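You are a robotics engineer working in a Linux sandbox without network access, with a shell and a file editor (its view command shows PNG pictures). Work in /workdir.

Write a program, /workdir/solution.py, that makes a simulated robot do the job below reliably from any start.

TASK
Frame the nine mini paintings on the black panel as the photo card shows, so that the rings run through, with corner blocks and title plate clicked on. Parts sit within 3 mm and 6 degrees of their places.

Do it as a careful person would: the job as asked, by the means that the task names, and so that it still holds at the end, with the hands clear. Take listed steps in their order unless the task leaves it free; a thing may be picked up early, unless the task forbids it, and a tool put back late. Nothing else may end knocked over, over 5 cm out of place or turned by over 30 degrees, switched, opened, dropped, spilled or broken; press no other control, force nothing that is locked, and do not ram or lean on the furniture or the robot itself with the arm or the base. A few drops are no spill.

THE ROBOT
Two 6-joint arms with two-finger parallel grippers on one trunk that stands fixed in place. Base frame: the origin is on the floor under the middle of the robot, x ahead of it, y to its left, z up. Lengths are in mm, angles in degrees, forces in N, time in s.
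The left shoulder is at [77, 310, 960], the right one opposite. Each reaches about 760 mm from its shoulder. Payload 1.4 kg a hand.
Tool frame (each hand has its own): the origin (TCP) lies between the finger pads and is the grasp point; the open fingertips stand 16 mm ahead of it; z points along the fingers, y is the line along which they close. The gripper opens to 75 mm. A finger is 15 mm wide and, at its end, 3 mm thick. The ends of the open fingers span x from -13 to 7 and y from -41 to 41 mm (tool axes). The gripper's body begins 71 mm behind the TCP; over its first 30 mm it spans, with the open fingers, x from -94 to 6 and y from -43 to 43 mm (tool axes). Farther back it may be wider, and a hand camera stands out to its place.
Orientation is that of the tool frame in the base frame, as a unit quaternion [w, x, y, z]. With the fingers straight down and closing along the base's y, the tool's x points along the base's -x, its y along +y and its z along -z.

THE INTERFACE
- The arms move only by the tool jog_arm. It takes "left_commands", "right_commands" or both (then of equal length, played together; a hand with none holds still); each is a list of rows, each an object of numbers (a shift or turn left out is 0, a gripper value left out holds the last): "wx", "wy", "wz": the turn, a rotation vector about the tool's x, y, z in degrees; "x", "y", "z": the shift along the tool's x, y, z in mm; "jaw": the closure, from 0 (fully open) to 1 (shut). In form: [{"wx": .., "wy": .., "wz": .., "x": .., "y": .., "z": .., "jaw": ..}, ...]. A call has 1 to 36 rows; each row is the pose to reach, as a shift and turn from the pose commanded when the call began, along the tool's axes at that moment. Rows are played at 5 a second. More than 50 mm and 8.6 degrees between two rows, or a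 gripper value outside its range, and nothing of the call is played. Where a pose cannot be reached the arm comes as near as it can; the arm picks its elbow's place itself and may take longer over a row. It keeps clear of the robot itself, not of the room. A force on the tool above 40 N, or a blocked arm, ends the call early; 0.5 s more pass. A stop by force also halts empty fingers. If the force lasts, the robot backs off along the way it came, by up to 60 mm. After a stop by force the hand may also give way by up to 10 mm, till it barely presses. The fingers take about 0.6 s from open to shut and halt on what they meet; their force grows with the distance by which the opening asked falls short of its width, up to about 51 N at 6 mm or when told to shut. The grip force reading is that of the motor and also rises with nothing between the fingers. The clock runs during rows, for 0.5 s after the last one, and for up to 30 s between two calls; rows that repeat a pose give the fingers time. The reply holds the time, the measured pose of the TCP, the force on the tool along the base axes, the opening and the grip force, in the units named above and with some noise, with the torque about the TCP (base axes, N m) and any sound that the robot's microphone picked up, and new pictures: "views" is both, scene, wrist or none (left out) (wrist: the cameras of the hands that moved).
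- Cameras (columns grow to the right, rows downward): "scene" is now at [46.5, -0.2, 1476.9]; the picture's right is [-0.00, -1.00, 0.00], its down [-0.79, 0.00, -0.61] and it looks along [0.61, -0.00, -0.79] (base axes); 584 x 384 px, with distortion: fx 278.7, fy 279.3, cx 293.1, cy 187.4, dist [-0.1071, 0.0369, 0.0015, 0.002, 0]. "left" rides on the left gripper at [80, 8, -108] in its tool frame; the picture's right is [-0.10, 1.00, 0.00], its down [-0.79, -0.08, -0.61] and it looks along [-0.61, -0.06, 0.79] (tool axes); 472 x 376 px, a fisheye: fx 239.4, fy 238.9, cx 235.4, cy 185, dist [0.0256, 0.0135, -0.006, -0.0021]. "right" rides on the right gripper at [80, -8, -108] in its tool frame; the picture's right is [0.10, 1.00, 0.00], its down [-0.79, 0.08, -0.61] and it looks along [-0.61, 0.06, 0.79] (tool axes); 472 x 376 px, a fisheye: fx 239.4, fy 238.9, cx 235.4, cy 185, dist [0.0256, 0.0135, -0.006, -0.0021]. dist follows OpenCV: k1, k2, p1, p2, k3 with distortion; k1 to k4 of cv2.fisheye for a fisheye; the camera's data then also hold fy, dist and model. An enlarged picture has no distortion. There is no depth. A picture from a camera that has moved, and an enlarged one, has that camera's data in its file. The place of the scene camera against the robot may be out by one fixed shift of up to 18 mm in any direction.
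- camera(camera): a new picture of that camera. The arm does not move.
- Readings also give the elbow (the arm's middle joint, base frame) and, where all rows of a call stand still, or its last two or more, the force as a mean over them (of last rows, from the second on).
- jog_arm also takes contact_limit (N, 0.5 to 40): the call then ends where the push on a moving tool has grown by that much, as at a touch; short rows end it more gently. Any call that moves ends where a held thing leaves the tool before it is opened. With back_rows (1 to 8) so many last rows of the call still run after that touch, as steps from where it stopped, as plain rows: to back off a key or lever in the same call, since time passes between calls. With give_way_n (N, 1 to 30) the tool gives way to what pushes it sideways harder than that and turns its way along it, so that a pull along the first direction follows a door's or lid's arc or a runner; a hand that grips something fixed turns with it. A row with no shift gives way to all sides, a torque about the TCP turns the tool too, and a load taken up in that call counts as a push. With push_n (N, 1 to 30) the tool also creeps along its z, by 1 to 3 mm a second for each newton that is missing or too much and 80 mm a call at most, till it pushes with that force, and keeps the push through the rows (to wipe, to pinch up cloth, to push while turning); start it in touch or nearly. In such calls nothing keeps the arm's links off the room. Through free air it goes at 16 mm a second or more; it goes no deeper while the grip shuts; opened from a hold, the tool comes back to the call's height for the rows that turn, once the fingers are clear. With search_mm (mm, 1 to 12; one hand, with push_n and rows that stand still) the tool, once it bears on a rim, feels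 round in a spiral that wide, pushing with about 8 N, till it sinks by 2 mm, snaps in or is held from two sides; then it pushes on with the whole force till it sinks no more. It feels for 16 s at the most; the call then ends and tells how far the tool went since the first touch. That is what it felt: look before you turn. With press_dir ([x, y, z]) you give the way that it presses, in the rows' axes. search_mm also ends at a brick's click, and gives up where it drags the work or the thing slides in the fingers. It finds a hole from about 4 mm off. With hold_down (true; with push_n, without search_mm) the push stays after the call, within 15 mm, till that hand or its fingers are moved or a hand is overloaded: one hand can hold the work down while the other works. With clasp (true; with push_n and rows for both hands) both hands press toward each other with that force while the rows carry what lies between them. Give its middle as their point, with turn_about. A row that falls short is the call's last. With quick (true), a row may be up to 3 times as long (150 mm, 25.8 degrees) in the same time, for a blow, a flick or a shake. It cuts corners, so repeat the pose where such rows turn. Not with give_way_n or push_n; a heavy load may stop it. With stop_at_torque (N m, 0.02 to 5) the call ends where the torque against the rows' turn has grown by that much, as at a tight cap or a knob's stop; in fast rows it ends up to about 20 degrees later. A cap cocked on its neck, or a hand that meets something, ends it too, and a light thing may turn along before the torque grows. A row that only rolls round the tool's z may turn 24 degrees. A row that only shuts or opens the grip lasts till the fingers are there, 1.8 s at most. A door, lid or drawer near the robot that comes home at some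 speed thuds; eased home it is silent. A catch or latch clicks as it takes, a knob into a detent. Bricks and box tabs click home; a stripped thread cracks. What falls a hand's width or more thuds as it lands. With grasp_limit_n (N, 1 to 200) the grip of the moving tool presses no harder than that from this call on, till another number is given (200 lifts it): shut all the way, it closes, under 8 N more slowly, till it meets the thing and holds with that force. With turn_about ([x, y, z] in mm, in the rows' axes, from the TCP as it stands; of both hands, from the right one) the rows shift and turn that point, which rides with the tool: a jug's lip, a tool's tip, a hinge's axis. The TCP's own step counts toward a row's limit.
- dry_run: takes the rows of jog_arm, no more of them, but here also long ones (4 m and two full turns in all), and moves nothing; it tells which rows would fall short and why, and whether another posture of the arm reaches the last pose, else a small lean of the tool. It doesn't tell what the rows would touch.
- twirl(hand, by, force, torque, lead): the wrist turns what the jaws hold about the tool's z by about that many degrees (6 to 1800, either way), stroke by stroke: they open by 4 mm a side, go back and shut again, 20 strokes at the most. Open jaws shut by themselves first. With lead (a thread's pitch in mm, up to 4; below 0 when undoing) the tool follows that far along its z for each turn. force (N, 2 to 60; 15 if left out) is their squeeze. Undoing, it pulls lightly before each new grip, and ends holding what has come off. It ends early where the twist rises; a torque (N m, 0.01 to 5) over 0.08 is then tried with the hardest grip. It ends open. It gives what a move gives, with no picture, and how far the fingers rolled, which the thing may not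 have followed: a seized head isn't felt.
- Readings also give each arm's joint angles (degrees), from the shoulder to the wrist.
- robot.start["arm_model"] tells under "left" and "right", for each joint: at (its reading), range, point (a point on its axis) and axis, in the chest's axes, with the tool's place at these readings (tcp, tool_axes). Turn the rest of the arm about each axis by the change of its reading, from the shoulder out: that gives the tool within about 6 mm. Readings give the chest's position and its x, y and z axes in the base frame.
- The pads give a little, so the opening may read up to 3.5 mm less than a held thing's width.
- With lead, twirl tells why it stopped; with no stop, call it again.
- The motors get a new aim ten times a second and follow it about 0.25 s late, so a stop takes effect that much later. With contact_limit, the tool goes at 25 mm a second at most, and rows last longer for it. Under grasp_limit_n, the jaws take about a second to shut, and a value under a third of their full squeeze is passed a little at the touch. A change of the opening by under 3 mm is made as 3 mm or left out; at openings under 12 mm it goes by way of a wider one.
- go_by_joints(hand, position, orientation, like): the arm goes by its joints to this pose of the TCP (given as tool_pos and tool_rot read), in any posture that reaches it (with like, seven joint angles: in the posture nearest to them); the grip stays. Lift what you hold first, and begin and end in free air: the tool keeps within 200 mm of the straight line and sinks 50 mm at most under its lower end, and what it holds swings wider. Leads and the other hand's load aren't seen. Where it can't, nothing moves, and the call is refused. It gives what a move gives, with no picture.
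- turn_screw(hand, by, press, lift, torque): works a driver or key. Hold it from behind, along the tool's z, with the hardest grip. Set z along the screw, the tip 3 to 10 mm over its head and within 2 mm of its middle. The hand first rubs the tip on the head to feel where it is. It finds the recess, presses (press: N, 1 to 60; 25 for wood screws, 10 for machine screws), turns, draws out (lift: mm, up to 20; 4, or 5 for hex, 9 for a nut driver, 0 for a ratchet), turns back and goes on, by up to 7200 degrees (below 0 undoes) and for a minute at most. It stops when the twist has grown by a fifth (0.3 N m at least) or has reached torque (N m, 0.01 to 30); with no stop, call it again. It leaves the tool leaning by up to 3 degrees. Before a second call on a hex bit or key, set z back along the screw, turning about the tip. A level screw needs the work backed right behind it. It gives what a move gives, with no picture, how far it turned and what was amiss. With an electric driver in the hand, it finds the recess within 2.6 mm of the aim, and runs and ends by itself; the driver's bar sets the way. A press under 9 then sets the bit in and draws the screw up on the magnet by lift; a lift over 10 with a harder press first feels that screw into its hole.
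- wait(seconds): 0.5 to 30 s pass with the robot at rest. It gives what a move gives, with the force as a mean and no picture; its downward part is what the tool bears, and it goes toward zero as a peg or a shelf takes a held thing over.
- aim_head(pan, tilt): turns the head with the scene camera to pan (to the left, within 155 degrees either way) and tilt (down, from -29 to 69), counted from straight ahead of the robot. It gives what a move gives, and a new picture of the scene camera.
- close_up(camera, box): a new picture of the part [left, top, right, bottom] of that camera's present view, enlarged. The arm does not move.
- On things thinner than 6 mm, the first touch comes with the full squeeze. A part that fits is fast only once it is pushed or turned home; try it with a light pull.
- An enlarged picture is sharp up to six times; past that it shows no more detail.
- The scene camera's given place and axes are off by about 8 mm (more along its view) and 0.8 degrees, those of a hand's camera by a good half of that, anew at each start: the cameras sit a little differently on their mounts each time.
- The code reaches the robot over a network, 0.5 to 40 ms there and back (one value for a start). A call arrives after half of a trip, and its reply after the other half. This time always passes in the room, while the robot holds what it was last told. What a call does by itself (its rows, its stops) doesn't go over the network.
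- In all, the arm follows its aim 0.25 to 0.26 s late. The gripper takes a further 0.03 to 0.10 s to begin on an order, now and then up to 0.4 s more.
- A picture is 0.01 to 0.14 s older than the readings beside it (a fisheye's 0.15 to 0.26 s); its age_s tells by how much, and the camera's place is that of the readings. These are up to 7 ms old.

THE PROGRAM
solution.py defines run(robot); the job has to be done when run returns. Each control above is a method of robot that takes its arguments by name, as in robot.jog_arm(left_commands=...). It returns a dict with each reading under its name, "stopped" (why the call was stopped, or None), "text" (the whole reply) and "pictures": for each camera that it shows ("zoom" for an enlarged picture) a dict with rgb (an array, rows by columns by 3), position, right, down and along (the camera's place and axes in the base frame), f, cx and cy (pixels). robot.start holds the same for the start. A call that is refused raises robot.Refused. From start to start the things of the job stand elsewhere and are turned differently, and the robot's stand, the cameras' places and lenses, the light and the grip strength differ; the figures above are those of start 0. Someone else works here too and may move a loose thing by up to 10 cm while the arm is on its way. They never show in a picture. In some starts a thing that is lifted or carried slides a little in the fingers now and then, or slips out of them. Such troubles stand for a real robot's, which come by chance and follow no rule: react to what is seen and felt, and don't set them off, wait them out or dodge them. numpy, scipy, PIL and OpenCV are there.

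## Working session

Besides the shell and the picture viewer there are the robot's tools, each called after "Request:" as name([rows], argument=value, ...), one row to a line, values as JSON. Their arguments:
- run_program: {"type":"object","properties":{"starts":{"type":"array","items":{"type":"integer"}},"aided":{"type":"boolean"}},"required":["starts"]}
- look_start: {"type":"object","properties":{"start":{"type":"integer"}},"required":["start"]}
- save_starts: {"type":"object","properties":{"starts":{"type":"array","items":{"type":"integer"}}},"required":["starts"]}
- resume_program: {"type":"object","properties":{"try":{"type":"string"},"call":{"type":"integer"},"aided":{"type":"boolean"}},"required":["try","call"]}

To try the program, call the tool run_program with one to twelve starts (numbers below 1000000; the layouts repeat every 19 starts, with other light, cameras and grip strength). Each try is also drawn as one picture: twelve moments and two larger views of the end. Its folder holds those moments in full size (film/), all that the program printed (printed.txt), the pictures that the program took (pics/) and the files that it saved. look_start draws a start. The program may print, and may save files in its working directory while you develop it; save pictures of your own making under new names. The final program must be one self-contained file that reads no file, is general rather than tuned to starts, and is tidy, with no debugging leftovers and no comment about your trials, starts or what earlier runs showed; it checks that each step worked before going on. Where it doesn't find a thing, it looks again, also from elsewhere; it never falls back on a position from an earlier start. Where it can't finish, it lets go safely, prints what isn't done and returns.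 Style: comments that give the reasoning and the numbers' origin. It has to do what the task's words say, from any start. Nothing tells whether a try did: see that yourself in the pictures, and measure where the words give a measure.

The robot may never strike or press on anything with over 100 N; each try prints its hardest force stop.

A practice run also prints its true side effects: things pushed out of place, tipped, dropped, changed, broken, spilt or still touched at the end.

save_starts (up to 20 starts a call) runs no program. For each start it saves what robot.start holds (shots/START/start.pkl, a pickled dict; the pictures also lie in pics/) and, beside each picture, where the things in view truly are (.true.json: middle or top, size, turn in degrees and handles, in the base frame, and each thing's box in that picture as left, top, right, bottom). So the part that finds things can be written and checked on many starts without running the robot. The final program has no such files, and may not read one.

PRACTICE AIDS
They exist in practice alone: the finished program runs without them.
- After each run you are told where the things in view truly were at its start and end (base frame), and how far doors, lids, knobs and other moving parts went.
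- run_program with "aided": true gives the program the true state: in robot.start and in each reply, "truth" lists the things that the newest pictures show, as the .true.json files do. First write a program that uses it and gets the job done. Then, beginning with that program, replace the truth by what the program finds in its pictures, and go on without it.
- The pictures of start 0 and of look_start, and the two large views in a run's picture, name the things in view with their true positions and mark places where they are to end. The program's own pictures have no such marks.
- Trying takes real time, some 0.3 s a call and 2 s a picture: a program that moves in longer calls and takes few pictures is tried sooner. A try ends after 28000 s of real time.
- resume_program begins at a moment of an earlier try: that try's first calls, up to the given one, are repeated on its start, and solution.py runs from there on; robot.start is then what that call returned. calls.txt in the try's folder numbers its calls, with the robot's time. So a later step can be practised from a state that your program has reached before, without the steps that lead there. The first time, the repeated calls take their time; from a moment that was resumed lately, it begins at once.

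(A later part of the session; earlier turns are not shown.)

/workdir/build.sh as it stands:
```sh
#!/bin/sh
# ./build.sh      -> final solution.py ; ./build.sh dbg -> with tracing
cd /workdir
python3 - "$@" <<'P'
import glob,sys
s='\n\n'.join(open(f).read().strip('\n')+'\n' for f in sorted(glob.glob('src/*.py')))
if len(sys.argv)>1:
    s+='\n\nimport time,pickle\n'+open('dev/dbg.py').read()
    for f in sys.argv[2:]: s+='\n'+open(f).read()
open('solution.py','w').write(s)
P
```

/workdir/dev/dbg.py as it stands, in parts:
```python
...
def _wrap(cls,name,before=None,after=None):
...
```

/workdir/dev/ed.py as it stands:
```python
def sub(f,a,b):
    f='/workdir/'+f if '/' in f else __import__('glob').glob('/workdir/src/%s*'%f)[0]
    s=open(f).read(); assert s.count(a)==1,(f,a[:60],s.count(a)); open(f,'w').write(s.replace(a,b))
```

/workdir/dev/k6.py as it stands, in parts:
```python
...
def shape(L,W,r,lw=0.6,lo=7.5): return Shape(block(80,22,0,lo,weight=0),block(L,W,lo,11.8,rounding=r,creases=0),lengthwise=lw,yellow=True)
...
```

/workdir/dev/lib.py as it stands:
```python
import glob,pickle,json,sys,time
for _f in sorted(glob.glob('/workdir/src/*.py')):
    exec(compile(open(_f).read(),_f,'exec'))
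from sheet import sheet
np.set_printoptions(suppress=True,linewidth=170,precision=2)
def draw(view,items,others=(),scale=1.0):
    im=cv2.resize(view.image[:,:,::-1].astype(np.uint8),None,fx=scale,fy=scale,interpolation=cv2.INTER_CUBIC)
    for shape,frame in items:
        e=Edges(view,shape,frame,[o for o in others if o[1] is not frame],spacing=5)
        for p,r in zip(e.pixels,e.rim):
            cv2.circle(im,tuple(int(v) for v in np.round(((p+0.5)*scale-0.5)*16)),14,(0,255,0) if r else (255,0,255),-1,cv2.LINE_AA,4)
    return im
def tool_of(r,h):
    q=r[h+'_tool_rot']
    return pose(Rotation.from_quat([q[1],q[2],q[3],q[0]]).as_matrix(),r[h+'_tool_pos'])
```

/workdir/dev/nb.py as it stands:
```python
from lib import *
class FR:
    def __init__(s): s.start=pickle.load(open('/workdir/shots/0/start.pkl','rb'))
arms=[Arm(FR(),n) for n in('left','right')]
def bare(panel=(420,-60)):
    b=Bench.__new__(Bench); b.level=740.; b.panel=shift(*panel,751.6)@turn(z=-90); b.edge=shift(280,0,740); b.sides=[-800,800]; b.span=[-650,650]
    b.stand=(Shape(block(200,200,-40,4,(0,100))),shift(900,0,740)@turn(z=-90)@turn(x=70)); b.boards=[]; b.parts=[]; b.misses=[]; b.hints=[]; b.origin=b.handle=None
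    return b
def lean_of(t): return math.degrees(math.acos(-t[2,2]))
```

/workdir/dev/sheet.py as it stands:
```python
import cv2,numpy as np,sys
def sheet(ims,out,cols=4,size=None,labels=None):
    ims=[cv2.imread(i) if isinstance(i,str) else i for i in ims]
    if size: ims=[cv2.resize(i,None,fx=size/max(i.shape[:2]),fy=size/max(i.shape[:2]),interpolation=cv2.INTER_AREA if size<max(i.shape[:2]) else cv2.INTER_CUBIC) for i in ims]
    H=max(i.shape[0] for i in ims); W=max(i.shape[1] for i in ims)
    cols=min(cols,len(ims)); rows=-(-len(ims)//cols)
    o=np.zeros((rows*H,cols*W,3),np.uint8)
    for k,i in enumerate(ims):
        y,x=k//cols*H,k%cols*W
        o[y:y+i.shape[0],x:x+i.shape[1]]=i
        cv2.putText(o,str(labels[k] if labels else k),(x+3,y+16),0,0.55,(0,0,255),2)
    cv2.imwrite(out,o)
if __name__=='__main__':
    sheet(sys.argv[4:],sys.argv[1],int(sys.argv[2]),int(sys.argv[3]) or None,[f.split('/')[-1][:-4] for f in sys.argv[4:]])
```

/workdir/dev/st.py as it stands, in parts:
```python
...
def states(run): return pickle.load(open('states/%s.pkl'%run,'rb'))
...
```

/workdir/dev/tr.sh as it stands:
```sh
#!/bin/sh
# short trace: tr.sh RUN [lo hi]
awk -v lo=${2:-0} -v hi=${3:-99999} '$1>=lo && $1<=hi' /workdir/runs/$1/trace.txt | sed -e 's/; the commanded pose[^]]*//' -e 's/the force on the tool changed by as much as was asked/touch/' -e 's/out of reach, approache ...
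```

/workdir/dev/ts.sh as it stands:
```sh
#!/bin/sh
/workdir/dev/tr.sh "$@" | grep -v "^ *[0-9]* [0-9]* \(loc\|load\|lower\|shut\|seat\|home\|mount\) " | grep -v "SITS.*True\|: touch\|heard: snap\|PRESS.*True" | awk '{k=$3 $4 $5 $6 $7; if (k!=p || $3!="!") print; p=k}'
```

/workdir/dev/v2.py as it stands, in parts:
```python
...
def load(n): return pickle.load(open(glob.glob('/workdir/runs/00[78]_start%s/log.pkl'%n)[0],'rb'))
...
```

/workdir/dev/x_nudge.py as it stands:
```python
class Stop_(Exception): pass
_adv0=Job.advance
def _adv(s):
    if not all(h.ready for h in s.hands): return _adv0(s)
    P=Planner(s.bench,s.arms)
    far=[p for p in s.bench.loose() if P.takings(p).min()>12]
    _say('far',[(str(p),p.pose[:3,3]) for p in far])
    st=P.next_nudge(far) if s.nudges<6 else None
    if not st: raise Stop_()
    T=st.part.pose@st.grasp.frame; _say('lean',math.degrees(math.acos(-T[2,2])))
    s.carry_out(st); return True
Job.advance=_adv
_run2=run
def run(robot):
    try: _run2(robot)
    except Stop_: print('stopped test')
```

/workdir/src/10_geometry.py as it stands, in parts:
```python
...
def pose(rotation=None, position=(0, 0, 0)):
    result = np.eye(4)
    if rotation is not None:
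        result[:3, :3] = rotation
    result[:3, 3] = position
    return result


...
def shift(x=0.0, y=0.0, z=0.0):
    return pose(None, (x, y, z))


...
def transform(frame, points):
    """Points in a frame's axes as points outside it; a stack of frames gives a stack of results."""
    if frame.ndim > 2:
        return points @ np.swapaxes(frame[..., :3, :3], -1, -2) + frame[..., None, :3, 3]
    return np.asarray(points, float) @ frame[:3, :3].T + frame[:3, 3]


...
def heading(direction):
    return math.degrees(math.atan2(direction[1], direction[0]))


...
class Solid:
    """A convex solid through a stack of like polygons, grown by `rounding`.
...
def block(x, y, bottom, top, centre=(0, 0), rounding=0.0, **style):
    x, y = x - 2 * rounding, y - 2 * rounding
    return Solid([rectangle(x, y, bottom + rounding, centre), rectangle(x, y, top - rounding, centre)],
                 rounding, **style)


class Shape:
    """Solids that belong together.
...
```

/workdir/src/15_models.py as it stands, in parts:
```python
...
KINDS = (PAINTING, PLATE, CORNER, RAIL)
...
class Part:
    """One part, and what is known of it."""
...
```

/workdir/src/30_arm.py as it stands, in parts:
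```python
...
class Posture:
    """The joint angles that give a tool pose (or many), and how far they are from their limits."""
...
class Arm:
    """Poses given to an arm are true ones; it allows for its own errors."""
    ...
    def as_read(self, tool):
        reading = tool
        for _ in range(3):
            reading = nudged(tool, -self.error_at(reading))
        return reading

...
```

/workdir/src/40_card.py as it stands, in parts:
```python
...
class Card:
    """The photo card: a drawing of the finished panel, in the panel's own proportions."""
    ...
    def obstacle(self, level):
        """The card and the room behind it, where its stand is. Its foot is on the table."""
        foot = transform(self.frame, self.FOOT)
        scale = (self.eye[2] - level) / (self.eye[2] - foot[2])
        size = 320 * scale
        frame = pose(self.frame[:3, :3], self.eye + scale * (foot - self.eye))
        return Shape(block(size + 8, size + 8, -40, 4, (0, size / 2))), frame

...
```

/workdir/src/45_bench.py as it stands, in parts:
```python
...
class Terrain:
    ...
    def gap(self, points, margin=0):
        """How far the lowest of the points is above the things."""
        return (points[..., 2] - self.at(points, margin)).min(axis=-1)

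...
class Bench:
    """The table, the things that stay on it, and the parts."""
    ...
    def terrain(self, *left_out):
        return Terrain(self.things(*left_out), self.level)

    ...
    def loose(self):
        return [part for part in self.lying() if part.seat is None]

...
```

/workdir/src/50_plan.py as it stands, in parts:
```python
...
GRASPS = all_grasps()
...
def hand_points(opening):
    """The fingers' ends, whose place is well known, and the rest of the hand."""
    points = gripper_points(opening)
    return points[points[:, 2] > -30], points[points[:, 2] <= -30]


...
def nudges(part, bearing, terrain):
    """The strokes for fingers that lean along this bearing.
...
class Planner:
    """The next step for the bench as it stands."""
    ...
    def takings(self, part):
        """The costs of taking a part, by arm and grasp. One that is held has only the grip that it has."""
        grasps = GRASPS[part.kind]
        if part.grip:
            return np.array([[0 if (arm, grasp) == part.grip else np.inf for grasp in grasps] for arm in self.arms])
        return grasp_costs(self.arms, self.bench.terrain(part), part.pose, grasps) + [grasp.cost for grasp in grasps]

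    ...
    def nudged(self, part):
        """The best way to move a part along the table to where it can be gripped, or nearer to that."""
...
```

Request:
run_program(starts=[88,93,31,36,50,55])

```text
start 88: the program ran to its end; ended at 49 s after 31 calls; force stops 0; side effects: none; picture: runs/036_start88/film.png
truly, at the start (base frame, mm): backing panel middle [508.0, 44.0, 754.0], turned -84.0 degrees; mini painting middle [548.0, 535.0, 748.0], turned 82.0 degrees; mini painting middle [464.0, 246.0, 757.0], turned 13.0 degrees; mini painting middle [658.0, 441.0, 754.0], turned 31.0 degrees; mini painting middle [763.0, 280.0, 748.0], turned 155.0 degrees; mini painting middle [372.0, 495.0, 754.0], turned 30.0 degrees; mini painting middle [488.0, 420.0, 757.0], turned 101.0 degrees; mini painting middle [584.0, 306.0, 757.0], turned 120.0 degrees; mini painting middle [333.0, 344.0, 757.0], turned 119.0 degrees; mini painting middle [499.0, 335.0, 757.0], turned -115.0 degrees; frame rail middle [533.0, -160.0, 762.0], turned 0.0 degrees; frame rail middle [533.0, -210.0, 762.0], turned 0.0 degrees; frame rail middle [533.0, -260.0, 762.0], turned 0.0 degrees; frame rail middle [533.0, -310.0, 762.0], turned 0.0 degrees; corner block middle [318.0, -357.0, 757.0], turned -79.0 degrees; corner block middle [454.0, -472.0, 757.0], turned -57.0 degrees
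truly, at the end (base frame, mm): backing panel middle [508.0, 44.0, 754.0], turned -84.0 degrees; mini painting middle [548.0, 535.0, 748.0], turned 82.0 degrees; mini painting middle [464.0, 246.0, 757.0], turned 13.0 degrees; mini painting middle [658.0, 441.0, 754.0], turned 31.0 degrees; mini painting middle [763.0, 280.0, 748.0], turned 155.0 degrees; mini painting middle [372.0, 495.0, 754.0], turned 30.0 degrees; mini painting middle [488.0, 420.0, 757.0], turned 101.0 degrees; mini painting middle [584.0, 306.0, 757.0], turned 120.0 degrees; mini painting middle [333.0, 344.0, 757.0], turned 119.0 degrees; mini painting middle [499.0, 335.0, 757.0], turned -115.0 degrees; frame rail middle [533.0, -160.0, 762.0], turned 0.0 degrees; frame rail middle [533.0, -210.0, 762.0], turned 0.0 degrees; frame rail middle [533.0, -260.0, 762.0], turned 0.0 degrees; frame rail middle [533.0, -310.0, 762.0], turned 0.0 degrees; corner block middle [318.0, -357.0, 757.0], turned -79.0 degrees; corner block middle [454.0, -472.0, 757.0], turned -57.0 degrees
stopped test

start 93: the program ran to its end; ended at 93 s after 68 calls; force stops 0; side effects: none; picture: runs/036_start93/film.png
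truly, at the start (base frame, mm): backing panel middle [568.0, 140.0, 754.0], turned -90.0 degrees; mini painting middle [331.0, 439.0, 755.0], turned 147.0 degrees; mini painting middle [689.0, 546.0, 748.0], turned -5.0 degrees; mini painting middle [345.0, 592.0, 754.0], turned 83.0 degrees; mini painting middle [446.0, 618.0, 748.0], turned -20.0 degrees; mini painting middle [599.0, 322.0, 757.0], turned -110.0 degrees; mini painting middle [585.0, 624.0, 748.0], turned -9.0 degrees; mini painting middle [449.0, 334.0, 757.0], turned 47.0 degrees; mini painting middle [752.0, 339.0, 748.0], turned -38.0 degrees; mini painting middle [512.0, 447.0, 757.0], turned 93.0 degrees; frame rail middle [419.0, -27.0, 762.0], turned 171.0 degrees; frame rail middle [522.0, -88.0, 762.0], turned -3.0 degrees; frame rail middle [520.0, -138.0, 762.0], turned -3.0 degrees; frame rail middle [518.0, -188.0, 762.0], turned -3.0 degrees; corner block middle [396.0, -346.0, 757.0], turned 73.0 degrees; corner block middle [679.0, -33.0, 755.0], turned 174.0 degrees
truly, at the end (base frame, mm): backing panel middle [568.0, 140.0, 754.0], turned -90.0 degrees; mini painting middle [331.0, 439.0, 755.0], turned 147.0 degrees; mini painting middle [689.0, 546.0, 748.0], turned -5.0 degrees; mini painting middle [345.0, 592.0, 754.0], turned 83.0 degrees; mini painting middle [446.0, 618.0, 748.0], turned -20.0 degrees; mini painting middle [599.0, 322.0, 757.0], turned -110.0 degrees; mini painting middle [585.0, 624.0, 748.0], turned -9.0 degrees; mini painting middle [449.0, 334.0, 757.0], turned 47.0 degrees; mini painting middle [706.0, 328.0, 748.0], turned -39.0 degrees; mini painting middle [512.0, 447.0, 757.0], turned 93.0 degrees; frame rail middle [419.0, -27.0, 762.0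], turned 171.0 degrees; frame rail middle [522.0, -88.0, 762.0], turned -3.0 degrees; frame rail middle [520.0, -138.0, 762.0], turned -3.0 degrees; frame rail middle [518.0, -188.0, 762.0], turned -3.0 degrees; corner block middle [396.0, -346.0, 757.0], turned 73.0 degrees; corner block middle [665.0, -37.0, 755.0], turned 176.0 degrees
stopped test

start 31: the program ran to its end; ended at 65 s after 46 calls; force stops 0; side effects: none; picture: runs/036_start31/film.png
truly, at the start (base frame, mm): backing panel middle [508.0, 44.0, 754.0], turned -84.0 degrees; mini painting middle [548.0, 535.0, 748.0], turned 82.0 degrees; mini painting middle [464.0, 246.0, 757.0], turned 13.0 degrees; mini painting middle [658.0, 441.0, 754.0], turned 31.0 degrees; mini painting middle [763.0, 280.0, 748.0], turned 155.0 degrees; mini painting middle [372.0, 495.0, 754.0], turned 30.0 degrees; mini painting middle [488.0, 420.0, 757.0], turned 101.0 degrees; mini painting middle [584.0, 306.0, 757.0], turned 120.0 degrees; mini painting middle [333.0, 344.0, 757.0], turned 119.0 degrees; mini painting middle [499.0, 335.0, 757.0], turned -115.0 degrees; frame rail middle [533.0, -160.0, 762.0], turned 0.0 degrees; frame rail middle [533.0, -210.0, 762.0], turned 0.0 degrees; frame rail middle [533.0, -260.0, 762.0], turned 0.0 degrees; frame rail middle [533.0, -310.0, 762.0], turned 0.0 degrees; corner block middle [318.0, -357.0, 757.0], turned -79.0 degrees; corner block middle [454.0, -472.0, 757.0], turned -57.0 degrees
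truly, at the end (base frame, mm): backing panel middle [508.0, 44.0, 754.0], turned -84.0 degrees; mini painting middle [548.0, 535.0, 748.0], turned 82.0 degrees; mini painting middle [464.0, 246.0, 757.0], turned 13.0 degrees; mini painting middle [658.0, 441.0, 754.0], turned 31.0 degrees; mini painting middle [763.0, 280.0, 748.0], turned 155.0 degrees; mini painting middle [372.0, 495.0, 754.0], turned 30.0 degrees; mini painting middle [488.0, 420.0, 757.0], turned 101.0 degrees; mini painting middle [584.0, 306.0, 757.0], turned 120.0 degrees; mini painting middle [333.0, 344.0, 757.0], turned 119.0 degrees; mini painting middle [499.0, 335.0, 757.0], turned -115.0 degrees; frame rail middle [533.0, -160.0, 762.0], turned 0.0 degrees; frame rail middle [531.0, -210.0, 762.0], turned 0.0 degrees; frame rail middle [533.0, -260.0, 762.0], turned 0.0 degrees; frame rail middle [533.0, -310.0, 762.0], turned 0.0 degrees; corner block middle [318.0, -357.0, 757.0], turned -79.0 degrees; corner block middle [454.0, -472.0, 757.0], turned -57.0 degrees
stopped test

start 36: the program ran to its end; ended at 93 s after 66 calls; force stops 0; side effects: none; picture: runs/036_start36/film.png
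truly, at the start (base frame, mm): backing panel middle [568.0, 140.0, 754.0], turned -90.0 degrees; mini painting middle [331.0, 439.0, 755.0], turned 147.0 degrees; mini painting middle [689.0, 546.0, 748.0], turned -5.0 degrees; mini painting middle [345.0, 592.0, 754.0], turned 84.0 degrees; mini painting middle [446.0, 618.0, 748.0], turned -20.0 degrees; mini painting middle [599.0, 322.0, 757.0], turned -110.0 degrees; mini painting middle [585.0, 625.0, 748.0], turned -9.0 degrees; mini painting middle [449.0, 335.0, 757.0], turned 47.0 degrees; mini painting middle [752.0, 339.0, 748.0], turned -38.0 degrees; mini painting middle [512.0, 447.0, 757.0], turned 93.0 degrees; frame rail middle [419.0, -27.0, 762.0], turned 171.0 degrees; frame rail middle [522.0, -88.0, 762.0], turned -3.0 degrees; frame rail middle [520.0, -138.0, 762.0], turned -3.0 degrees; frame rail middle [518.0, -187.0, 762.0], turned -3.0 degrees; corner block middle [396.0, -346.0, 757.0], turned 73.0 degrees; corner block middle [679.0, -32.0, 755.0], turned 174.0 degrees
truly, at the end (base frame, mm): backing panel middle [568.0, 140.0, 754.0], turned -90.0 degrees; mini painting middle [331.0, 439.0, 755.0], turned 147.0 degrees; mini painting middle [689.0, 546.0, 748.0], turned -5.0 degrees; mini painting middle [345.0, 592.0, 754.0], turned 84.0 degrees; mini painting middle [446.0, 618.0, 748.0], turned -20.0 degrees; mini painting middle [599.0, 322.0, 757.0], turned -110.0 degrees; mini painting middle [585.0, 625.0, 748.0], turned -9.0 degrees; mini painting middle [449.0, 335.0, 757.0], turned 47.0 degrees; mini painting middle [704.0, 328.0, 748.0], turned -38.0 degrees; mini painting middle [512.0, 447.0, 757.0], turned 93.0 degrees; frame rail middle [419.0, -27.0, 762.0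], turned 171.0 degrees; frame rail middle [522.0, -88.0, 762.0], turned -3.0 degrees; frame rail middle [520.0, -138.0, 762.0], turned -3.0 degrees; frame rail middle [474.0, -237.0, 762.0], turned -2.0 degrees; corner block middle [396.0, -346.0, 757.0], turned 73.0 degrees; corner block middle [665.0, -36.0, 755.0], turned 175.0 degrees
stopped test

start 50: the program ran to its end; ended at 49 s after 31 calls; force stops 0; side effects: none; picture: runs/036_start50/film.png
truly, at the start (base frame, mm): backing panel middle [508.0, 44.0, 754.0], turned -84.0 degrees; mini painting middle [548.0, 535.0, 748.0], turned 82.0 degrees; mini painting middle [464.0, 246.0, 757.0], turned 13.0 degrees; mini painting middle [658.0, 441.0, 754.0], turned 31.0 degrees; mini painting middle [763.0, 280.0, 748.0], turned 155.0 degrees; mini painting middle [372.0, 495.0, 754.0], turned 30.0 degrees; mini painting middle [488.0, 420.0, 757.0], turned 101.0 degrees; mini painting middle [584.0, 306.0, 757.0], turned 120.0 degrees; mini painting middle [333.0, 344.0, 757.0], turned 119.0 degrees; mini painting middle [499.0, 335.0, 757.0], turned -115.0 degrees; frame rail middle [533.0, -160.0, 762.0], turned 0.0 degrees; frame rail middle [533.0, -210.0, 762.0], turned 0.0 degrees; frame rail middle [533.0, -260.0, 762.0], turned 0.0 degrees; frame rail middle [533.0, -310.0, 762.0], turned 0.0 degrees; corner block middle [318.0, -357.0, 757.0], turned -79.0 degrees; corner block middle [454.0, -472.0, 757.0], turned -57.0 degrees
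truly, at the end (base frame, mm): backing panel middle [508.0, 44.0, 754.0], turned -84.0 degrees; mini painting middle [548.0, 535.0, 748.0], turned 82.0 degrees; mini painting middle [464.0, 246.0, 757.0], turned 13.0 degrees; mini painting middle [658.0, 441.0, 754.0], turned 31.0 degrees; mini painting middle [763.0, 280.0, 748.0], turned 155.0 degrees; mini painting middle [372.0, 495.0, 754.0], turned 30.0 degrees; mini painting middle [488.0, 420.0, 757.0], turned 101.0 degrees; mini painting middle [584.0, 306.0, 757.0], turned 120.0 degrees; mini painting middle [333.0, 344.0, 757.0], turned 119.0 degrees; mini painting middle [499.0, 335.0, 757.0], turned -115.0 degrees; frame rail middle [533.0, -160.0, 762.0], turned 0.0 degrees; frame rail middle [533.0, -210.0, 762.0], turned 0.0 degrees; frame rail middle [533.0, -260.0, 762.0], turned 0.0 degrees; frame rail middle [533.0, -310.0, 762.0], turned 0.0 degrees; corner block middle [318.0, -357.0, 757.0], turned -79.0 degrees; corner block middle [454.0, -472.0, 757.0], turned -57.0 degrees
stopped test

start 55: the program ran to its end; ended at 90 s after 66 calls; force stops 0; side effects: none; picture: runs/036_start55/film.png
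truly, at the start (base frame, mm): backing panel middle [568.0, 140.0, 754.0], turned -90.0 degrees; mini painting middle [331.0, 439.0, 755.0], turned 147.0 degrees; mini painting middle [689.0, 546.0, 748.0], turned -5.0 degrees; mini painting middle [345.0, 592.0, 754.0], turned 84.0 degrees; mini painting middle [446.0, 618.0, 748.0], turned -20.0 degrees; mini painting middle [599.0, 322.0, 757.0], turned -110.0 degrees; mini painting middle [585.0, 625.0, 748.0], turned -9.0 degrees; mini painting middle [449.0, 335.0, 757.0], turned 47.0 degrees; mini painting middle [752.0, 339.0, 748.0], turned -38.0 degrees; mini painting middle [512.0, 447.0, 757.0], turned 93.0 degrees; frame rail middle [419.0, -27.0, 762.0], turned 171.0 degrees; frame rail middle [522.0, -88.0, 762.0], turned -3.0 degrees; frame rail middle [520.0, -138.0, 762.0], turned -3.0 degrees; frame rail middle [518.0, -187.0, 762.0], turned -3.0 degrees; corner block middle [396.0, -346.0, 757.0], turned 73.0 degrees; corner block middle [679.0, -32.0, 755.0], turned 174.0 degrees
truly, at the end (base frame, mm): backing panel middle [568.0, 140.0, 754.0], turned -90.0 degrees; mini painting middle [331.0, 439.0, 755.0], turned 147.0 degrees; mini painting middle [689.0, 546.0, 748.0], turned -5.0 degrees; mini painting middle [345.0, 592.0, 754.0], turned 84.0 degrees; mini painting middle [446.0, 618.0, 748.0], turned -20.0 degrees; mini painting middle [599.0, 322.0, 757.0], turned -110.0 degrees; mini painting middle [585.0, 625.0, 748.0], turned -9.0 degrees; mini painting middle [449.0, 335.0, 757.0], turned 47.0 degrees; mini painting middle [714.0, 332.0, 748.0], turned -38.0 degrees; mini painting middle [512.0, 447.0, 757.0], turned 93.0 degrees; frame rail middle [419.0, -27.0, 762.0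], turned 171.0 degrees; frame rail middle [522.0, -88.0, 762.0], turned -3.0 degrees; frame rail middle [520.0, -138.0, 762.0], turned -3.0 degrees; frame rail middle [518.0, -187.0, 762.0], turned -3.0 degrees; corner block middle [396.0, -346.0, 757.0], turned 73.0 degrees; corner block middle [667.0, -36.0, 755.0], turned 176.0 degrees
stopped test
```

```bash
cd /workdir && for s in 88 31 93 55; do echo == $s; dev/ts.sh 036_start$s; done; cd dev; python3 sheet.py ../view/n.jpg 1 1400 $(ls ../runs/036_start88/ov/*survey.jpg | head -1)
```

```text
== 88
 11 7 identify changed title plate
 11 7 holes -0.25
 11 7 survey 18 new 18 panel [543. 42.1 750.7] -84.1 edge [318. 44.1 739.1]
 30 45 far [('painting 4', array([783.3, 275.3, 739.1])), ('corner block', array([ 784. , -165.8, 739.1]))]
 31 49 Traceback (most recent call last):
 31 49 END
== 31
 11 6 identify changed title plate
 11 6 holes -0.25
 11 6 survey 18 new 18 panel [520.1 55.1 758.2] -83.9 edge [295.1 57.1 746.6]
 30 44 far [('painting 4', array([759.3, 288.8, 746.6])), ('corner block', array([ 761.4, -152. , 746.6]))]
 30 44 lean 65.00000000000001
 30 44 STEP corner block [ 761.4 -152. 746.6] right cost 13.1 lean 0 seat None (array([-67.6, -18.1, -0. ]), 10.0)
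 46 65 survey 18 new ['corner block'] panel [520.1 55.2 758.2] -83.9 edge [295.1 57.1 746.6]
 46 65 far [('painting 4', array([759.3, 288.6, 746.6]))]
 46 65 Traceback (most recent call last):
 46 65 END
== 93
 11 7 identify changed title plate
 11 7 holes -0.23
 11 7 survey 18 new 18 panel [593.6 143.3 751.4] -89.7 edge [308.6 143.3 739.8]
 30 43 far [('painting 8', array([760.2, 343.1, 739.8])), ('corner block', array([671.6, -26.8, 752.9]))]
 30 43 lean 60.00000000000002
 30 43 STEP painting 8 [760.2 343.1 739.8] left cost 11.6 lean 0 seat None (array([-58. , -15.5, -0. ]), 10.0)
 48 68 survey 18 new ['painting 8'] panel [593.6 143.3 751.4] -89.7 edge [308.6 143.3 739.8]
 48 68 far [('corner block', array([671.6, -26.9, 752.9]))]
 48 68 lean 45.000000000000014
 48 68 STEP corner block [671.6 -26.9 752.9] right cost 28.6 lean 0 seat None (array([-19.3, -5.2, -0. ]), 10.0)
 68 93 survey 18 new [] panel [593.7 143.3 751.4] -89.7 edge [308.6 143.3 739.8]
 68 93 far [('corner block', array([649.9, -31.5, 752.9]))]
 68 93 Traceback (most recent call last):
 68 93 END
== 55
 11 6 identify changed title plate
 11 6 holes -0.25
 11 6 holes -0.22
 11 6 survey 18 new 18 panel [587.8 131.5 770.5] -90.3 edge [302.8 134. 758.9]
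 30 42 far [('painting 8', array([756.3, 329.7, 758.9])), ('corner block', array([664.1, -39.7, 772.1]))]
 30 42 lean 60.00000000000001
 30 42 STEP painting 8 [756.3 329.7 758.9] left cost 11.9 lean 0 seat None (array([-48.3, -12.9, -0. ]), 10.0)
 50 68 survey 18 new ['painting 8'] panel [587.7 131.4 770.5] -90.3 edge [302.8 134. 758.9]
 50 68 far [('corner block', array([664.1, -39.6, 772.1]))]
 50 68 lean 44.99999999999998
 50 68 STEP corner block [664.1 -39.6 772.1] right cost 25.7 lean 0 seat None (array([-19.3, -5.2, -0. ]), 10.0)
 66 90 survey 18 new [] panel [587.7 131.5 770.5] -90.2 edge [302.8 134. 758.9]
 66 90 far [('corner block', array([643.9, -43.4, 772.1]))]
 66 90 Traceback (most recent call last):
 66 90 END
```

View /workdir/view/n.jpg

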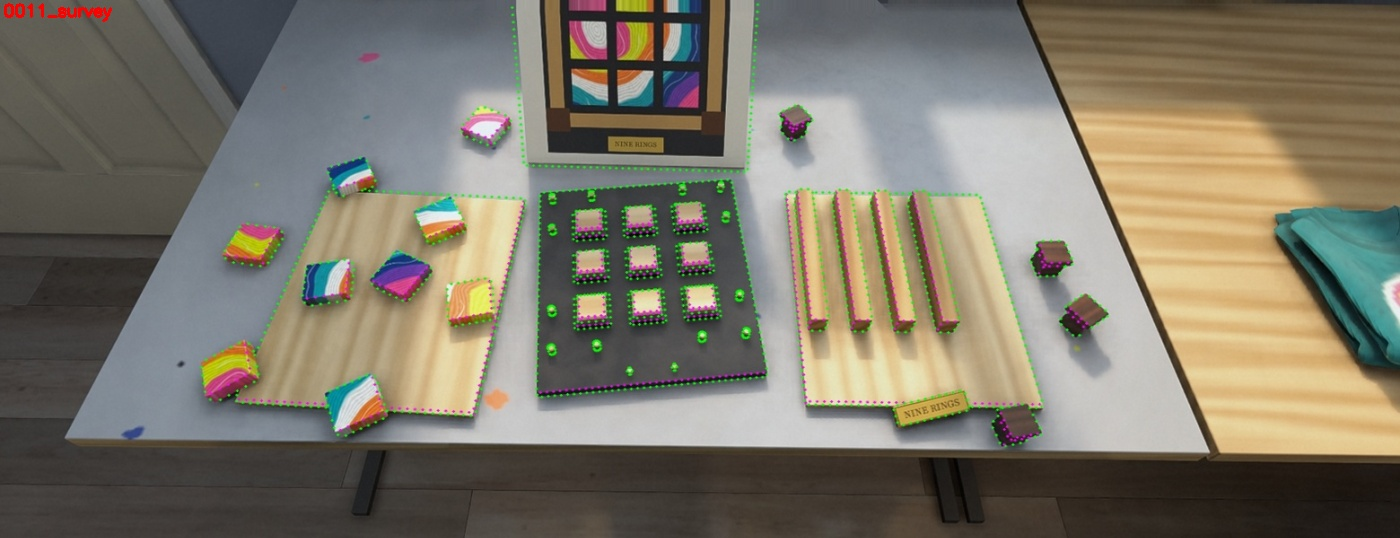

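Request:
save_starts(starts=[88,93,31,36,50,55,79])

```text
shots/88: start.pkl, pics/000_scene.true.json, pics/000_right.true.json, pics/000_left.true.json
shots/93: start.pkl, pics/000_scene.true.json, pics/000_right.true.json, pics/000_left.true.json
shots/31: start.pkl, pics/000_scene.true.json, pics/000_right.true.json, pics/000_left.true.json
shots/36: start.pkl, pics/000_scene.true.json, pics/000_right.true.json, pics/000_left.true.json
shots/50: start.pkl, pics/000_scene.true.json, pics/000_right.true.json, pics/000_left.true.json
shots/55: start.pkl, pics/000_scene.true.json, pics/000_right.true.json, pics/000_left.true.json
shots/79: start.pkl, pics/000_scene.true.json, pics/000_right.true.json, pics/000_left.true.json
```

```bash
cd /workdir/dev && cat >> dbg.py <<'P'
_STATES=[]
def _dump(j):
    b=j.bench
    _STATES.append(dict(call=len(_LOG),panel=b.panel,edge=b.edge,boards=list(b.boards),level=b.level,span=list(b.span),sides=b.sides,origin=b.origin,handle=b.handle,
        stand=(b.stand[0].solids[0].rings,b.stand[1]),misses=[(k.name,p) for k,p in b.misses],card=b.card.__dict__,
        parts=[dict(kind=p.kind.name,**{k:v for k,v in p.__dict__.items() if k not in('kind','shape','grip')}) for p in b.parts],
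        arms=[dict(errors=a.errors.copy(),failures=list(a.failures),mount=a.mount,base=a.base) for a in j.arms]))
    pickle.dump(_STATES,open('states.pkl','wb'))
_pinit=Planner.__init__
_JOB=[]
_wrap(Job,'run',lambda s:_JOB.append(s))
def _pi(s,*a,**k):
    if _JOB and (not _STATES or _STATES[-1]['call']!=len(_LOG)): _dump(_JOB[-1])
    _pinit(s,*a,**k)
Planner.__init__=_pi
P
cat >> nb.py <<'P'
KN={k.name:k for k in KINDS}
def load_states(run):
    import os
    f='/workdir/runs/%s/states.pkl'%run
    return pickle.load(open(f if os.path.exists(f) else '/tmp/rp_%s/states.pkl'%run,'rb'))
def state(run,call=None):
    S=load_states(run); s=S[-1] if call is None else [x for x in S if x['call']<=call][-1]
    b=Bench.__new__(Bench)
    for k in('panel','edge','boards','level','span','sides','origin','handle'): setattr(b,k,s[k])
    b.card=Card.__new__(Card); b.card.__dict__.update(s['card'])
    b.hints=[]; b.stand=(Shape(Solid(s['stand'][0])),s['stand'][1]); b.misses=[(KN[k],p) for k,p in s['misses']]; b.parts=[]
    for d in s['parts']:
        p=Part(KN[d['kind']],d['pose']); p.__dict__.update({k:v for k,v in d.items() if k!='kind'}); b.parts.append(p)
    A=[Arm(FR(),n) for n in('left','right')]
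    for a,d in zip(A,s['arms']): a.__dict__.update(d)
    return b,A
P
cd .. && ./build.sh dbg dev/x_nudge.py && cd dev && nproc && for s in 88 93 31 36 50 55; do python3 replay2.py 036_start$s & done; wait; ls /tmp/rp_036*/states.pkl
```

```text
2
stopped test
stopped test
stopped test
stopped test
stopped test
stopped test
/tmp/rp_036_start31/states.pkl
/tmp/rp_036_start36/states.pkl
/tmp/rp_036_start50/states.pkl
/tmp/rp_036_start55/states.pkl
/tmp/rp_036_start88/states.pkl
/tmp/rp_036_start93/states.pkl
```

```bash
cd /workdir/dev && cat > n2.py <<'P'
from nb import *
import sys
for run in ('036_start88','036_start31','036_start50'):
    b,A=state(run,31); print(run,[a.errors[:13] for a in A])
    P=Planner(b,A)
    for p in b.loose():
        if p.pose[0,3]<740: continue
        print(p,p.pose[:3,3]); ter=b.terrain(p); arm=A[int(p.pose[1,3]<0)]
        for bearing in range(-30,31,15):
            n=next(nudges(p,bearing,ter)); T=n.tools
            rd=shift(*-arm.errors[10:13])@T; rd2=np.array([arm.as_read(t) for t in T])
            tips,body=(transform(T,q) for q in hand_points(0))
            print(' b',bearing,'room',Posture(arm.base,rd).room[4:],'full',Posture(arm.base,rd2).room[4:],'\n      tips',ter.gap(tips,1)[4:],'body',ter.gap(body,6)[4:])
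P
python3 n2.py 2>&1 | cut -c1-260
```

```text
036_start88 [array([ 0.4 ,  0.31,  0.06,  0.63,  0.17, -1.97, -0.01, -0.03, -0.  , -0.  , 19.57, -0.9 ,  1.51]), array([ 0.05, -0.04, -0.21, -1.47,  0.24, -3.07, -0.01, -0.  ,  0.01,  0.  ,  9.75, -1.66, -1.4 ])]
painting 4 [783.3  275.34 739.07]
 b -30 room [-26.21  -1.28 -20.85   4.2  -16.43   8.61 -13.09  11.85] full [-26.19  -1.23 -20.83   4.23 -16.41   8.63 -13.07  11.86] 
      tips [11.09 11.09 11.66 11.66 12.26 12.26 12.89 12.89] body [  32.83 -202.09   25.35 -193.28   17.8  -195.08   10.24 -198.53]
 b -15 room [-13.24  -1.11  -7.53   4.67  -2.92   9.29   0.46  12.63] full [-13.22  -1.06  -7.51   4.69  -2.9    9.29   0.48  12.63] 
      tips [11.09 11.09 11.66 11.66 12.27 12.27 12.9  12.9 ] body [-161.87 -231.37 -168.11 -236.82   17.81 -242.54   10.24 -249.51]
 b 0 room [-6.24 -8.04 -0.4  -2.2   4.28  2.47  7.69  5.89] full [-6.22 -8.01 -0.37 -2.17  4.28  2.49  7.68  5.89] 
      tips [11.1  11.1  11.66 11.66 12.27 12.27 12.9  12.9 ] body [-195.57 -236.04 -204.15 -243.52 -194.06 -251.07 -202.43 -258.63]
 b 15 room [ -4.93 -20.29   0.81 -14.62   5.42 -10.03   8.77  -6.63] full [ -4.9  -20.27   0.83 -14.6    5.41 -10.01   8.75  -6.61] 
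      tips [11.1  11.1  11.67 11.67 12.27 12.27 12.9  12.9 ] body [-195.57 -236.03 -204.15 -243.51 -213.11 -251.07 -222.36 -258.63]
 b 30 room [ -6.13 -33.66  -0.75 -28.41   3.63 -24.03   6.87 -20.66] full [ -6.11 -33.65  -0.73 -28.39   3.63 -24.01   6.85 -20.64] 
      tips [11.1  11.1  11.67 11.67 12.27 12.27 12.9  12.9 ] body [-195.57 -236.03 -204.15 -243.51 -213.11 -251.07 -222.36 -258.63]
corner block [ 783.96 -165.77  739.07]
 b -30 room [-50.7  -16.75 -45.53 -11.37 -40.99  -6.78 -37.21  -3.11] full [-50.77 -16.8  -45.58 -11.4  -41.02  -6.77 -37.21  -3.07] 
      tips [30.09 30.09 30.66 30.66 31.26 31.26 31.89 31.89] body [-217.04 -176.58 -224.52 -185.16 -232.08 -194.12 -239.64 -203.37]
 b -15 room [-34.03 -10.92 -28.24  -4.99 -23.38  -0.08 -19.58   3.67] full [-34.06 -10.94 -28.24  -4.98 -23.35  -0.04 -19.51   3.83] 
      tips [30.09 30.09 30.66 30.66 31.26 31.26 31.89 31.89] body [-217.04 -176.58 -224.52 -185.16 -232.08 -194.12 -239.64 -203.37]
 b 0 room [-20.86 -10.78 -14.72  -4.58  -9.66   0.51  -5.79   4.37] full [-20.84 -10.78 -14.68  -4.54  -9.58   0.61  -5.67   4.57] 
      tips [30.09 30.09 30.66 30.66 31.26 31.26 31.89 31.89] body [-217.04 -176.58 -224.52 -185.16 -232.08 -194.12 -239.64 -183.43]
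 b 15 room [-10.51 -14.51  -4.28  -8.31   0.83  -3.21   4.71   0.67] full [-10.46 -14.5   -4.19  -8.26   1.    -3.13   4.96   0.82] 
      tips [30.09 30.09 30.66 30.66 31.26 31.26 31.89 31.89] body [-209.9  -142.87 -199.4  -149.12 -205.52   36.8  -211.85   29.23]
 b 30 room [ -6.99 -24.79  -0.92 -18.83   4.07 -13.88   7.86 -10.07] full [ -6.91 -24.79  -0.8  -18.8    4.31 -13.82   8.17  -9.97] 
      tips [30.09 30.09 30.66 30.66 31.26 31.26 31.89 31.89] body [-183.09   51.83 -174.28   44.35 -165.68   36.8  -167.07   29.23]
036_start31 [array([ 0.37, -0.22, -0.01,  1.17,  0.36, -1.99,  0.02, -0.02,  0.03, -0.01, -1.45, 11.75,  4.78]), array([ 0.9 , -0.53, -0.3 , -0.84,  0.39, -2.09, -0.03, -0.  ,  0.01,  0.  , -6.6 ,  6.38,  2.07])]
painting 4 [759.33 288.79 746.62]
 b -30 room [-24.67   0.34 -19.25   5.88 -14.77  10.37 -11.35  13.68] full [-24.67   0.38 -19.25   5.93 -14.76   9.92 -11.34  12.11] 
      tips [11.08 11.08 11.65 11.65 12.25 12.25 12.89 12.89] body [  32.83 -189.62   25.35 -193.38   17.8  -195.18   10.23 -186.17]
 b -15 room [-11.65   0.56  -5.87   6.4   -1.19  11.09   2.27  14.52] full [-11.64   0.59  -5.86   6.44  -1.18  11.14   2.29  14.56] 
      tips [11.09 11.09 11.66 11.66 12.26 12.26 12.89 12.89] body [-161.97 -231.47 -168.21 -236.92   17.8  -242.64   10.23 -249.61]
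 b 0 room [-4.61 -6.37  1.3  -0.46  6.05  4.29  9.54  7.78] full [-4.6  -6.35  1.32 -0.44  6.08  4.32  9.56  7.81] 
      tips [11.09 11.09 11.66 11.66 12.26 12.26 12.89 12.89] body [-195.67 -236.14 -204.26 -243.62 -194.16 -251.17 -202.53 -258.73]
 b 15 room [ -3.29 -18.63   2.53 -12.9    7.2   -8.24  10.63  -4.76] full [ -3.27 -18.61   2.54 -12.89   7.22  -8.22  10.65  -4.75] 
      tips [11.09 11.09 11.66 11.66 12.26 12.26 12.89 12.89] body [-195.67 -236.14 -204.25 -243.62 -213.21 -251.17 -222.46 -258.73]
 b 30 room [ -4.5  -32.03   0.96 -26.71   5.41 -22.27   8.72 -18.83] full [ -4.48 -32.03   0.97 -26.71   5.42 -22.26   8.74 -18.82] 
      tips [11.09 11.09 11.66 11.66 12.26 12.26 12.89 12.89] body [-195.67 -236.14 -204.25 -243.62 -213.21 -251.17 -222.46 -258.73]
corner block [ 761.41 -151.96  746.63]
 b -30 room [-48.8  -14.45 -43.61  -9.05 -39.03  -4.4  -35.19  -0.67] full [-48.69 -14.37 -43.48  -8.94 -38.88  -4.27 -35.02  -0.51] 
      tips [30.09 30.09 30.66 30.66 31.26 31.26 31.89 31.89] body [-217.14 -176.67 -224.62 -185.26 -232.17 -194.21 -239.73 -203.47]
 b -15 room [-32.03  -8.45 -26.2   -2.47 -21.29   2.5  -17.42   6.31] full [-31.91  -8.37 -26.06  -2.37 -21.12   2.72 -17.22   6.62] 
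      tips [30.09 30.09 30.66 30.66 31.26 31.26 31.89 31.89] body [-217.14 -176.67 -224.62 -185.26 -232.17 -194.21 -239.73 -203.47]
 b 0 room [-18.81  -8.23 -12.62  -1.97  -7.51   3.18  -3.57   7.11] full [-18.68  -8.17 -12.47  -1.89  -7.33   3.4   -3.36   7.4 ] 
      tips [30.09 30.09 30.66 30.66 31.26 31.26 31.89 31.89] body [-217.14 -176.67 -224.62 -185.26 -232.17 -175.16 -239.73 -183.53]
 b 15 room [ -8.84 -12.33  -2.54  -6.06   2.64  -0.89   6.59   3.06] full [ -8.71 -12.3   -2.39  -6.01   2.92  -0.81   6.95   3.27] 
      tips [30.09 30.09 30.66 30.66 31.26 31.26 31.89 31.89] body [-210.   -142.97 -216.75 -149.21 -205.61   36.8  -211.94   29.24]
 b 30 room [ -4.52 -21.88   1.62 -15.85   6.69 -10.83  10.55  -6.95] full [ -4.41 -21.88   1.84 -15.83   7.01 -10.79  10.94  -6.88] 
      tips [30.09 30.09 30.66 30.66 31.26 31.26 31.89 31.89] body [-183.18   51.83 -174.38   44.35 -165.77   36.8  -167.17   29.24]
036_start50 [array([ 0.5 , -0.04, -0.  ,  0.73,  0.27, -2.94,  0.01, -0.02,  0.01, -0.03,  7.27, -0.61,  2.18]), array([ 0.65, -0.23, -0.16, -1.51,  0.39, -3.63, -0.01, -0.01, -0.03,  0.  ,  2.82, -4.47,  0.1 ])]
painting 4 [767.26 282.39 741.78]
 b -30 room [-24.89   0.49 -19.52   5.98 -15.08  10.42 -11.71  13.68] full [-24.89   0.55 -19.52   6.04 -15.08   8.61 -11.7   10.84] 
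      tips [11.09 11.09 11.66 11.66 12.26 12.26 12.89 12.89] body [  32.83 -186.74   25.35 -190.5    17.8  -192.3    10.24 -183.3 ]
 b -15 room [-11.53   1.12  -5.79   6.92  -1.16  11.56   2.25  14.94] full [-11.52   1.16  -5.79   6.97  -1.16  11.61   2.26  14.98] 
      tips [11.1  11.1  11.67 11.67 12.27 12.27 12.9  12.9 ] body [-159.09 -228.59 -165.33 -234.04   17.81 -239.76   10.25 -246.73]
 b 0 room [-4.33 -5.63  1.54  0.24  6.25  4.95  9.69  8.39] full [-4.32 -5.6   1.56  0.27  6.27  4.97  9.71  8.42] 
      tips [11.1  11.1  11.67 11.67 12.28 12.28 12.91 12.91] body [-192.79 -233.25 -201.37 -240.73 -191.27 -248.28 -199.64 -255.85]
 b 15 room [ -2.88 -17.79   2.9  -12.09   7.54  -7.46  10.93  -4.03] full [ -2.86 -17.78   2.92 -12.08   7.56  -7.45  10.94  -4.02] 
      tips [11.11 11.11 11.68 11.68 12.28 12.28 12.91 12.91] body [-192.79 -233.25 -201.37 -240.73 -210.32 -248.28 -219.58 -255.85]
 b 30 room [ -4.05 -31.2    1.38 -25.9    5.8  -21.48   9.07 -18.09] full [ -4.02 -31.21   1.41 -25.91   5.82 -21.49   9.09 -18.09] 
      tips [11.11 11.11 11.68 11.68 12.28 12.28 12.91 12.91] body [-192.79 -233.25 -201.37 -240.73 -210.32 -248.28 -219.58 -255.85]
corner block [ 776.58 -158.3   741.76]
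 b -30 room [-52.44 -17.99 -47.29 -12.64 -42.75  -8.04 -38.95  -4.34] full [-52.73 -18.26 -47.55 -12.87 -42.98  -8.23 -39.13  -4.49] 
      tips [30.08 30.08 30.65 30.65 31.25 31.25 31.88 31.88] body [-214.28 -173.82 -221.76 -182.4  -229.31 -191.35 -236.88 -200.61]
 b -15 room [-35.58 -11.83 -29.79  -5.9  -24.92  -0.98 -21.09   2.8 ] full [-35.82 -12.07 -29.99  -6.1  -25.07  -1.13 -21.2    2.75] 
      tips [30.08 30.08 30.65 30.65 31.25 31.25 31.88 31.88] body [-214.28 -173.82 -221.76 -182.4  -229.31 -191.35 -236.88 -200.61]
 b 0 room [-22.22 -11.41 -16.07  -5.19 -11.    -0.09  -7.1    3.8 ] full [-22.41 -11.64 -16.22  -5.38 -11.1   -0.23  -7.15   3.77] 
      tips [30.08 30.08 30.65 30.65 31.25 31.25 31.88 31.88] body [-214.28 -173.82 -221.76 -182.4  -229.31 -191.35 -236.88 -180.67]
 b 15 room [-12.13 -15.37  -5.87  -9.13  -0.74  -4.01   3.17  -0.09] full [-12.28 -15.6   -5.98  -9.32  -0.79  -4.15   3.23  -0.19] 
      tips [30.08 30.08 30.65 30.65 31.25 31.25 31.88 31.88] body [-207.14 -140.11 -213.9  -146.36 -216.03   36.79 -222.98   29.23]
 b 30 room [ -7.76 -24.85  -1.65 -18.85   3.38 -13.87   7.2  -10.02] full [ -7.88 -25.11  -1.72 -19.07   3.41 -14.04   7.31 -10.15] 
      tips [30.08 30.08 30.65 30.65 31.25 31.25 31.88 31.88] body [-180.33   51.82 -171.52   44.34 -162.92   36.79 -164.31   29.22]
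```

```bash
cd /workdir/dev && cat > n3.py <<'P'
from nb import *
for run in ('036_start88','036_start31','036_start50'):
    b,A=state(run,31); b.stand=b.card.obstacle(b.level) if 0 else b.stand
    print(run,'card foot',b.stand[1][:3,3],'lean',math.degrees(math.acos(b.stand[1][2,1])),'size',np.ptp(b.stand[0].corners,axis=0), b.card.obstacle(b.level)[1][:3,3])
    b.stand=b.card.obstacle(b.level)
    allp=list(b.parts)
    for alone in (0,1):
      for p in allp:
        if p.pose[0,3]<740: continue
        b.parts=[p] if alone else allp
        P=Planner(b,A); t=time.time(); s=P.nudged(p); tk=P.takings(p)
        g=GRASPS[p.kind][tk.argmin()%tk.shape[1]]
        if s.arm:
            T=p.pose@s.grasp.frame; print(' ',alone,p,'take %.1f lean %d'%(tk.min(),g.lean),'nudge %.1f lean %.0f bearing %.0f room %.1f'%(s.cost,lean_of(T),heading(T[:3,2]),Posture(s.arm.base,s.arm.as_read(T)).room),s.push,'%.1fs'%(time.time()-t))
        else: print(' ',alone,p,'take %.1f'%tk.min(),None,'%.1fs'%(time.time()-t))
P
python3 n3.py
python3 - <<'P'
from ed import sub
sub('40','''        """The card and the room behind it, where its stand is. Its foot is on the table."""
''','''        """The card and the room behind it, where its stand is. Its foot is on the table.

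        It is cut into strips, so that a map of heights shows how it leans away.
        """
''')
sub('40','''        return Shape(block(size + 8, size + 8, -40, 4, (0, size / 2))), frame
''','''        cuts = (-4, 20, 40, 60, 80, 110, 150, size + 4)
        return Shape(*(block(size + 8, high - low, -40, 4, (0, (low + high) / 2)) for low, high in zip(cuts, cuts[1:]))), frame
''')
P
python3 n3.py
```

```text
036_start88 card foot [718.16  59.09 739.07] lean 29.86519191962818 size [310.77 310.77  44.  ] [718.16  59.09 739.07]
  0 painting 4 take inf None 0.1s
  0 corner block take inf None 0.1s
  1 painting 4 take inf None 0.1s
  1 corner block take inf None 0.1s
036_start31 card foot [695.1   71.96 746.63] lean 29.62108802237961 size [310.52 310.52  44.  ] [695.1   71.96 746.63]
  0 painting 4 take inf None 0.1s
  0 corner block take inf lean -170 nudge 13.1 lean 65 bearing 15 room 3.3 (array([-67.61, -18.12,  -0.  ]), 10.0) 0.1s
  1 painting 4 take inf None 0.1s
  1 corner block take inf lean -170 nudge 10.5 lean 65 bearing 45 room 6.0 (array([-77.78, -77.78,  -0.  ]), 10.0) 0.1s
036_start50 card foot [706.31  64.22 741.78] lean 30.676977879039494 size [310.86 310.86  44.  ] [706.31  64.22 741.78]
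  0 painting 4 take inf None 0.1s
  0 corner block take inf None 0.1s
  1 painting 4 take inf None 0.1s
  1 corner block take inf None 0.1s
036_start88 card foot [718.16  59.09 739.07] lean 29.86519191962818 size [310.77 310.77  44.  ] [718.16  59.09 739.07]
  0 painting 4 take inf lean -40 nudge 8.6 lean 60 bearing -30 room 8.6 (array([-51.96,  30.  ,  -0.  ]), 10.0) 0.2s
  0 corner block take inf lean -170 nudge 14.4 lean 65 bearing -0 room 4.6 (array([-60.,  -0.,  -0.]), 10.0) 0.1s
  1 painting 4 take inf lean -40 nudge 8.1 lean 60 bearing -30 room 8.6 (array([-77.94,  45.  ,  -0.  ]), 10.0) 0.2s
  1 corner block take inf lean -170 nudge 9.4 lean 65 bearing 30 room 8.2 (array([-77.94, -45.  ,  -0.  ]), 10.0) 0.2s
036_start31 card foot [695.1   71.96 746.63] lean 29.62108802237961 size [310.52 310.52  44.  ] [695.1   71.96 746.63]
  0 painting 4 take inf lean -40 nudge 7.9 lean 60 bearing -30 room 9.9 (array([-51.96,  30.  ,  -0.  ]), 10.0) 0.2s
  0 corner block take inf lean -170 nudge 12.8 lean 65 bearing -0 room 7.4 (array([-60.,  -0.,  -0.]), 10.0) 0.1s
  1 painting 4 take inf lean -40 nudge 7.6 lean 60 bearing -30 room 9.9 (array([-95.26,  55.  ,  -0.  ]), 10.0) 0.2s
  1 corner block take inf lean -170 nudge 8.7 lean 65 bearing 30 room 10.9 (array([-77.94, -45.  ,  -0.  ]), 10.0) 0.2s
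036_start50 card foot [706.31  64.22 741.78] lean 30.676977879039494 size [310.86 310.86  44.  ] [706.31  64.22 741.78]
  0 painting 4 take inf lean -40 nudge 7.7 lean 60 bearing -30 room 8.6 (array([-51.96,  30.  ,  -0.  ]), 10.0) 0.2s
  0 corner block take inf lean -170 nudge 15.0 lean 65 bearing 0 room 3.8 (array([-60.,  -0.,  -0.]), 10.0) 0.1s
  1 painting 4 take inf lean -40 nudge 7.5 lean 60 bearing -30 room 8.6 (array([-95.26,  55.  ,  -0.  ]), 10.0) 0.2s
  1 corner block take inf lean -170 nudge 9.5 lean 65 bearing 30 room 7.3 (array([-95.26, -55.  ,  -0.  ]), 10.0) 0.1s
```

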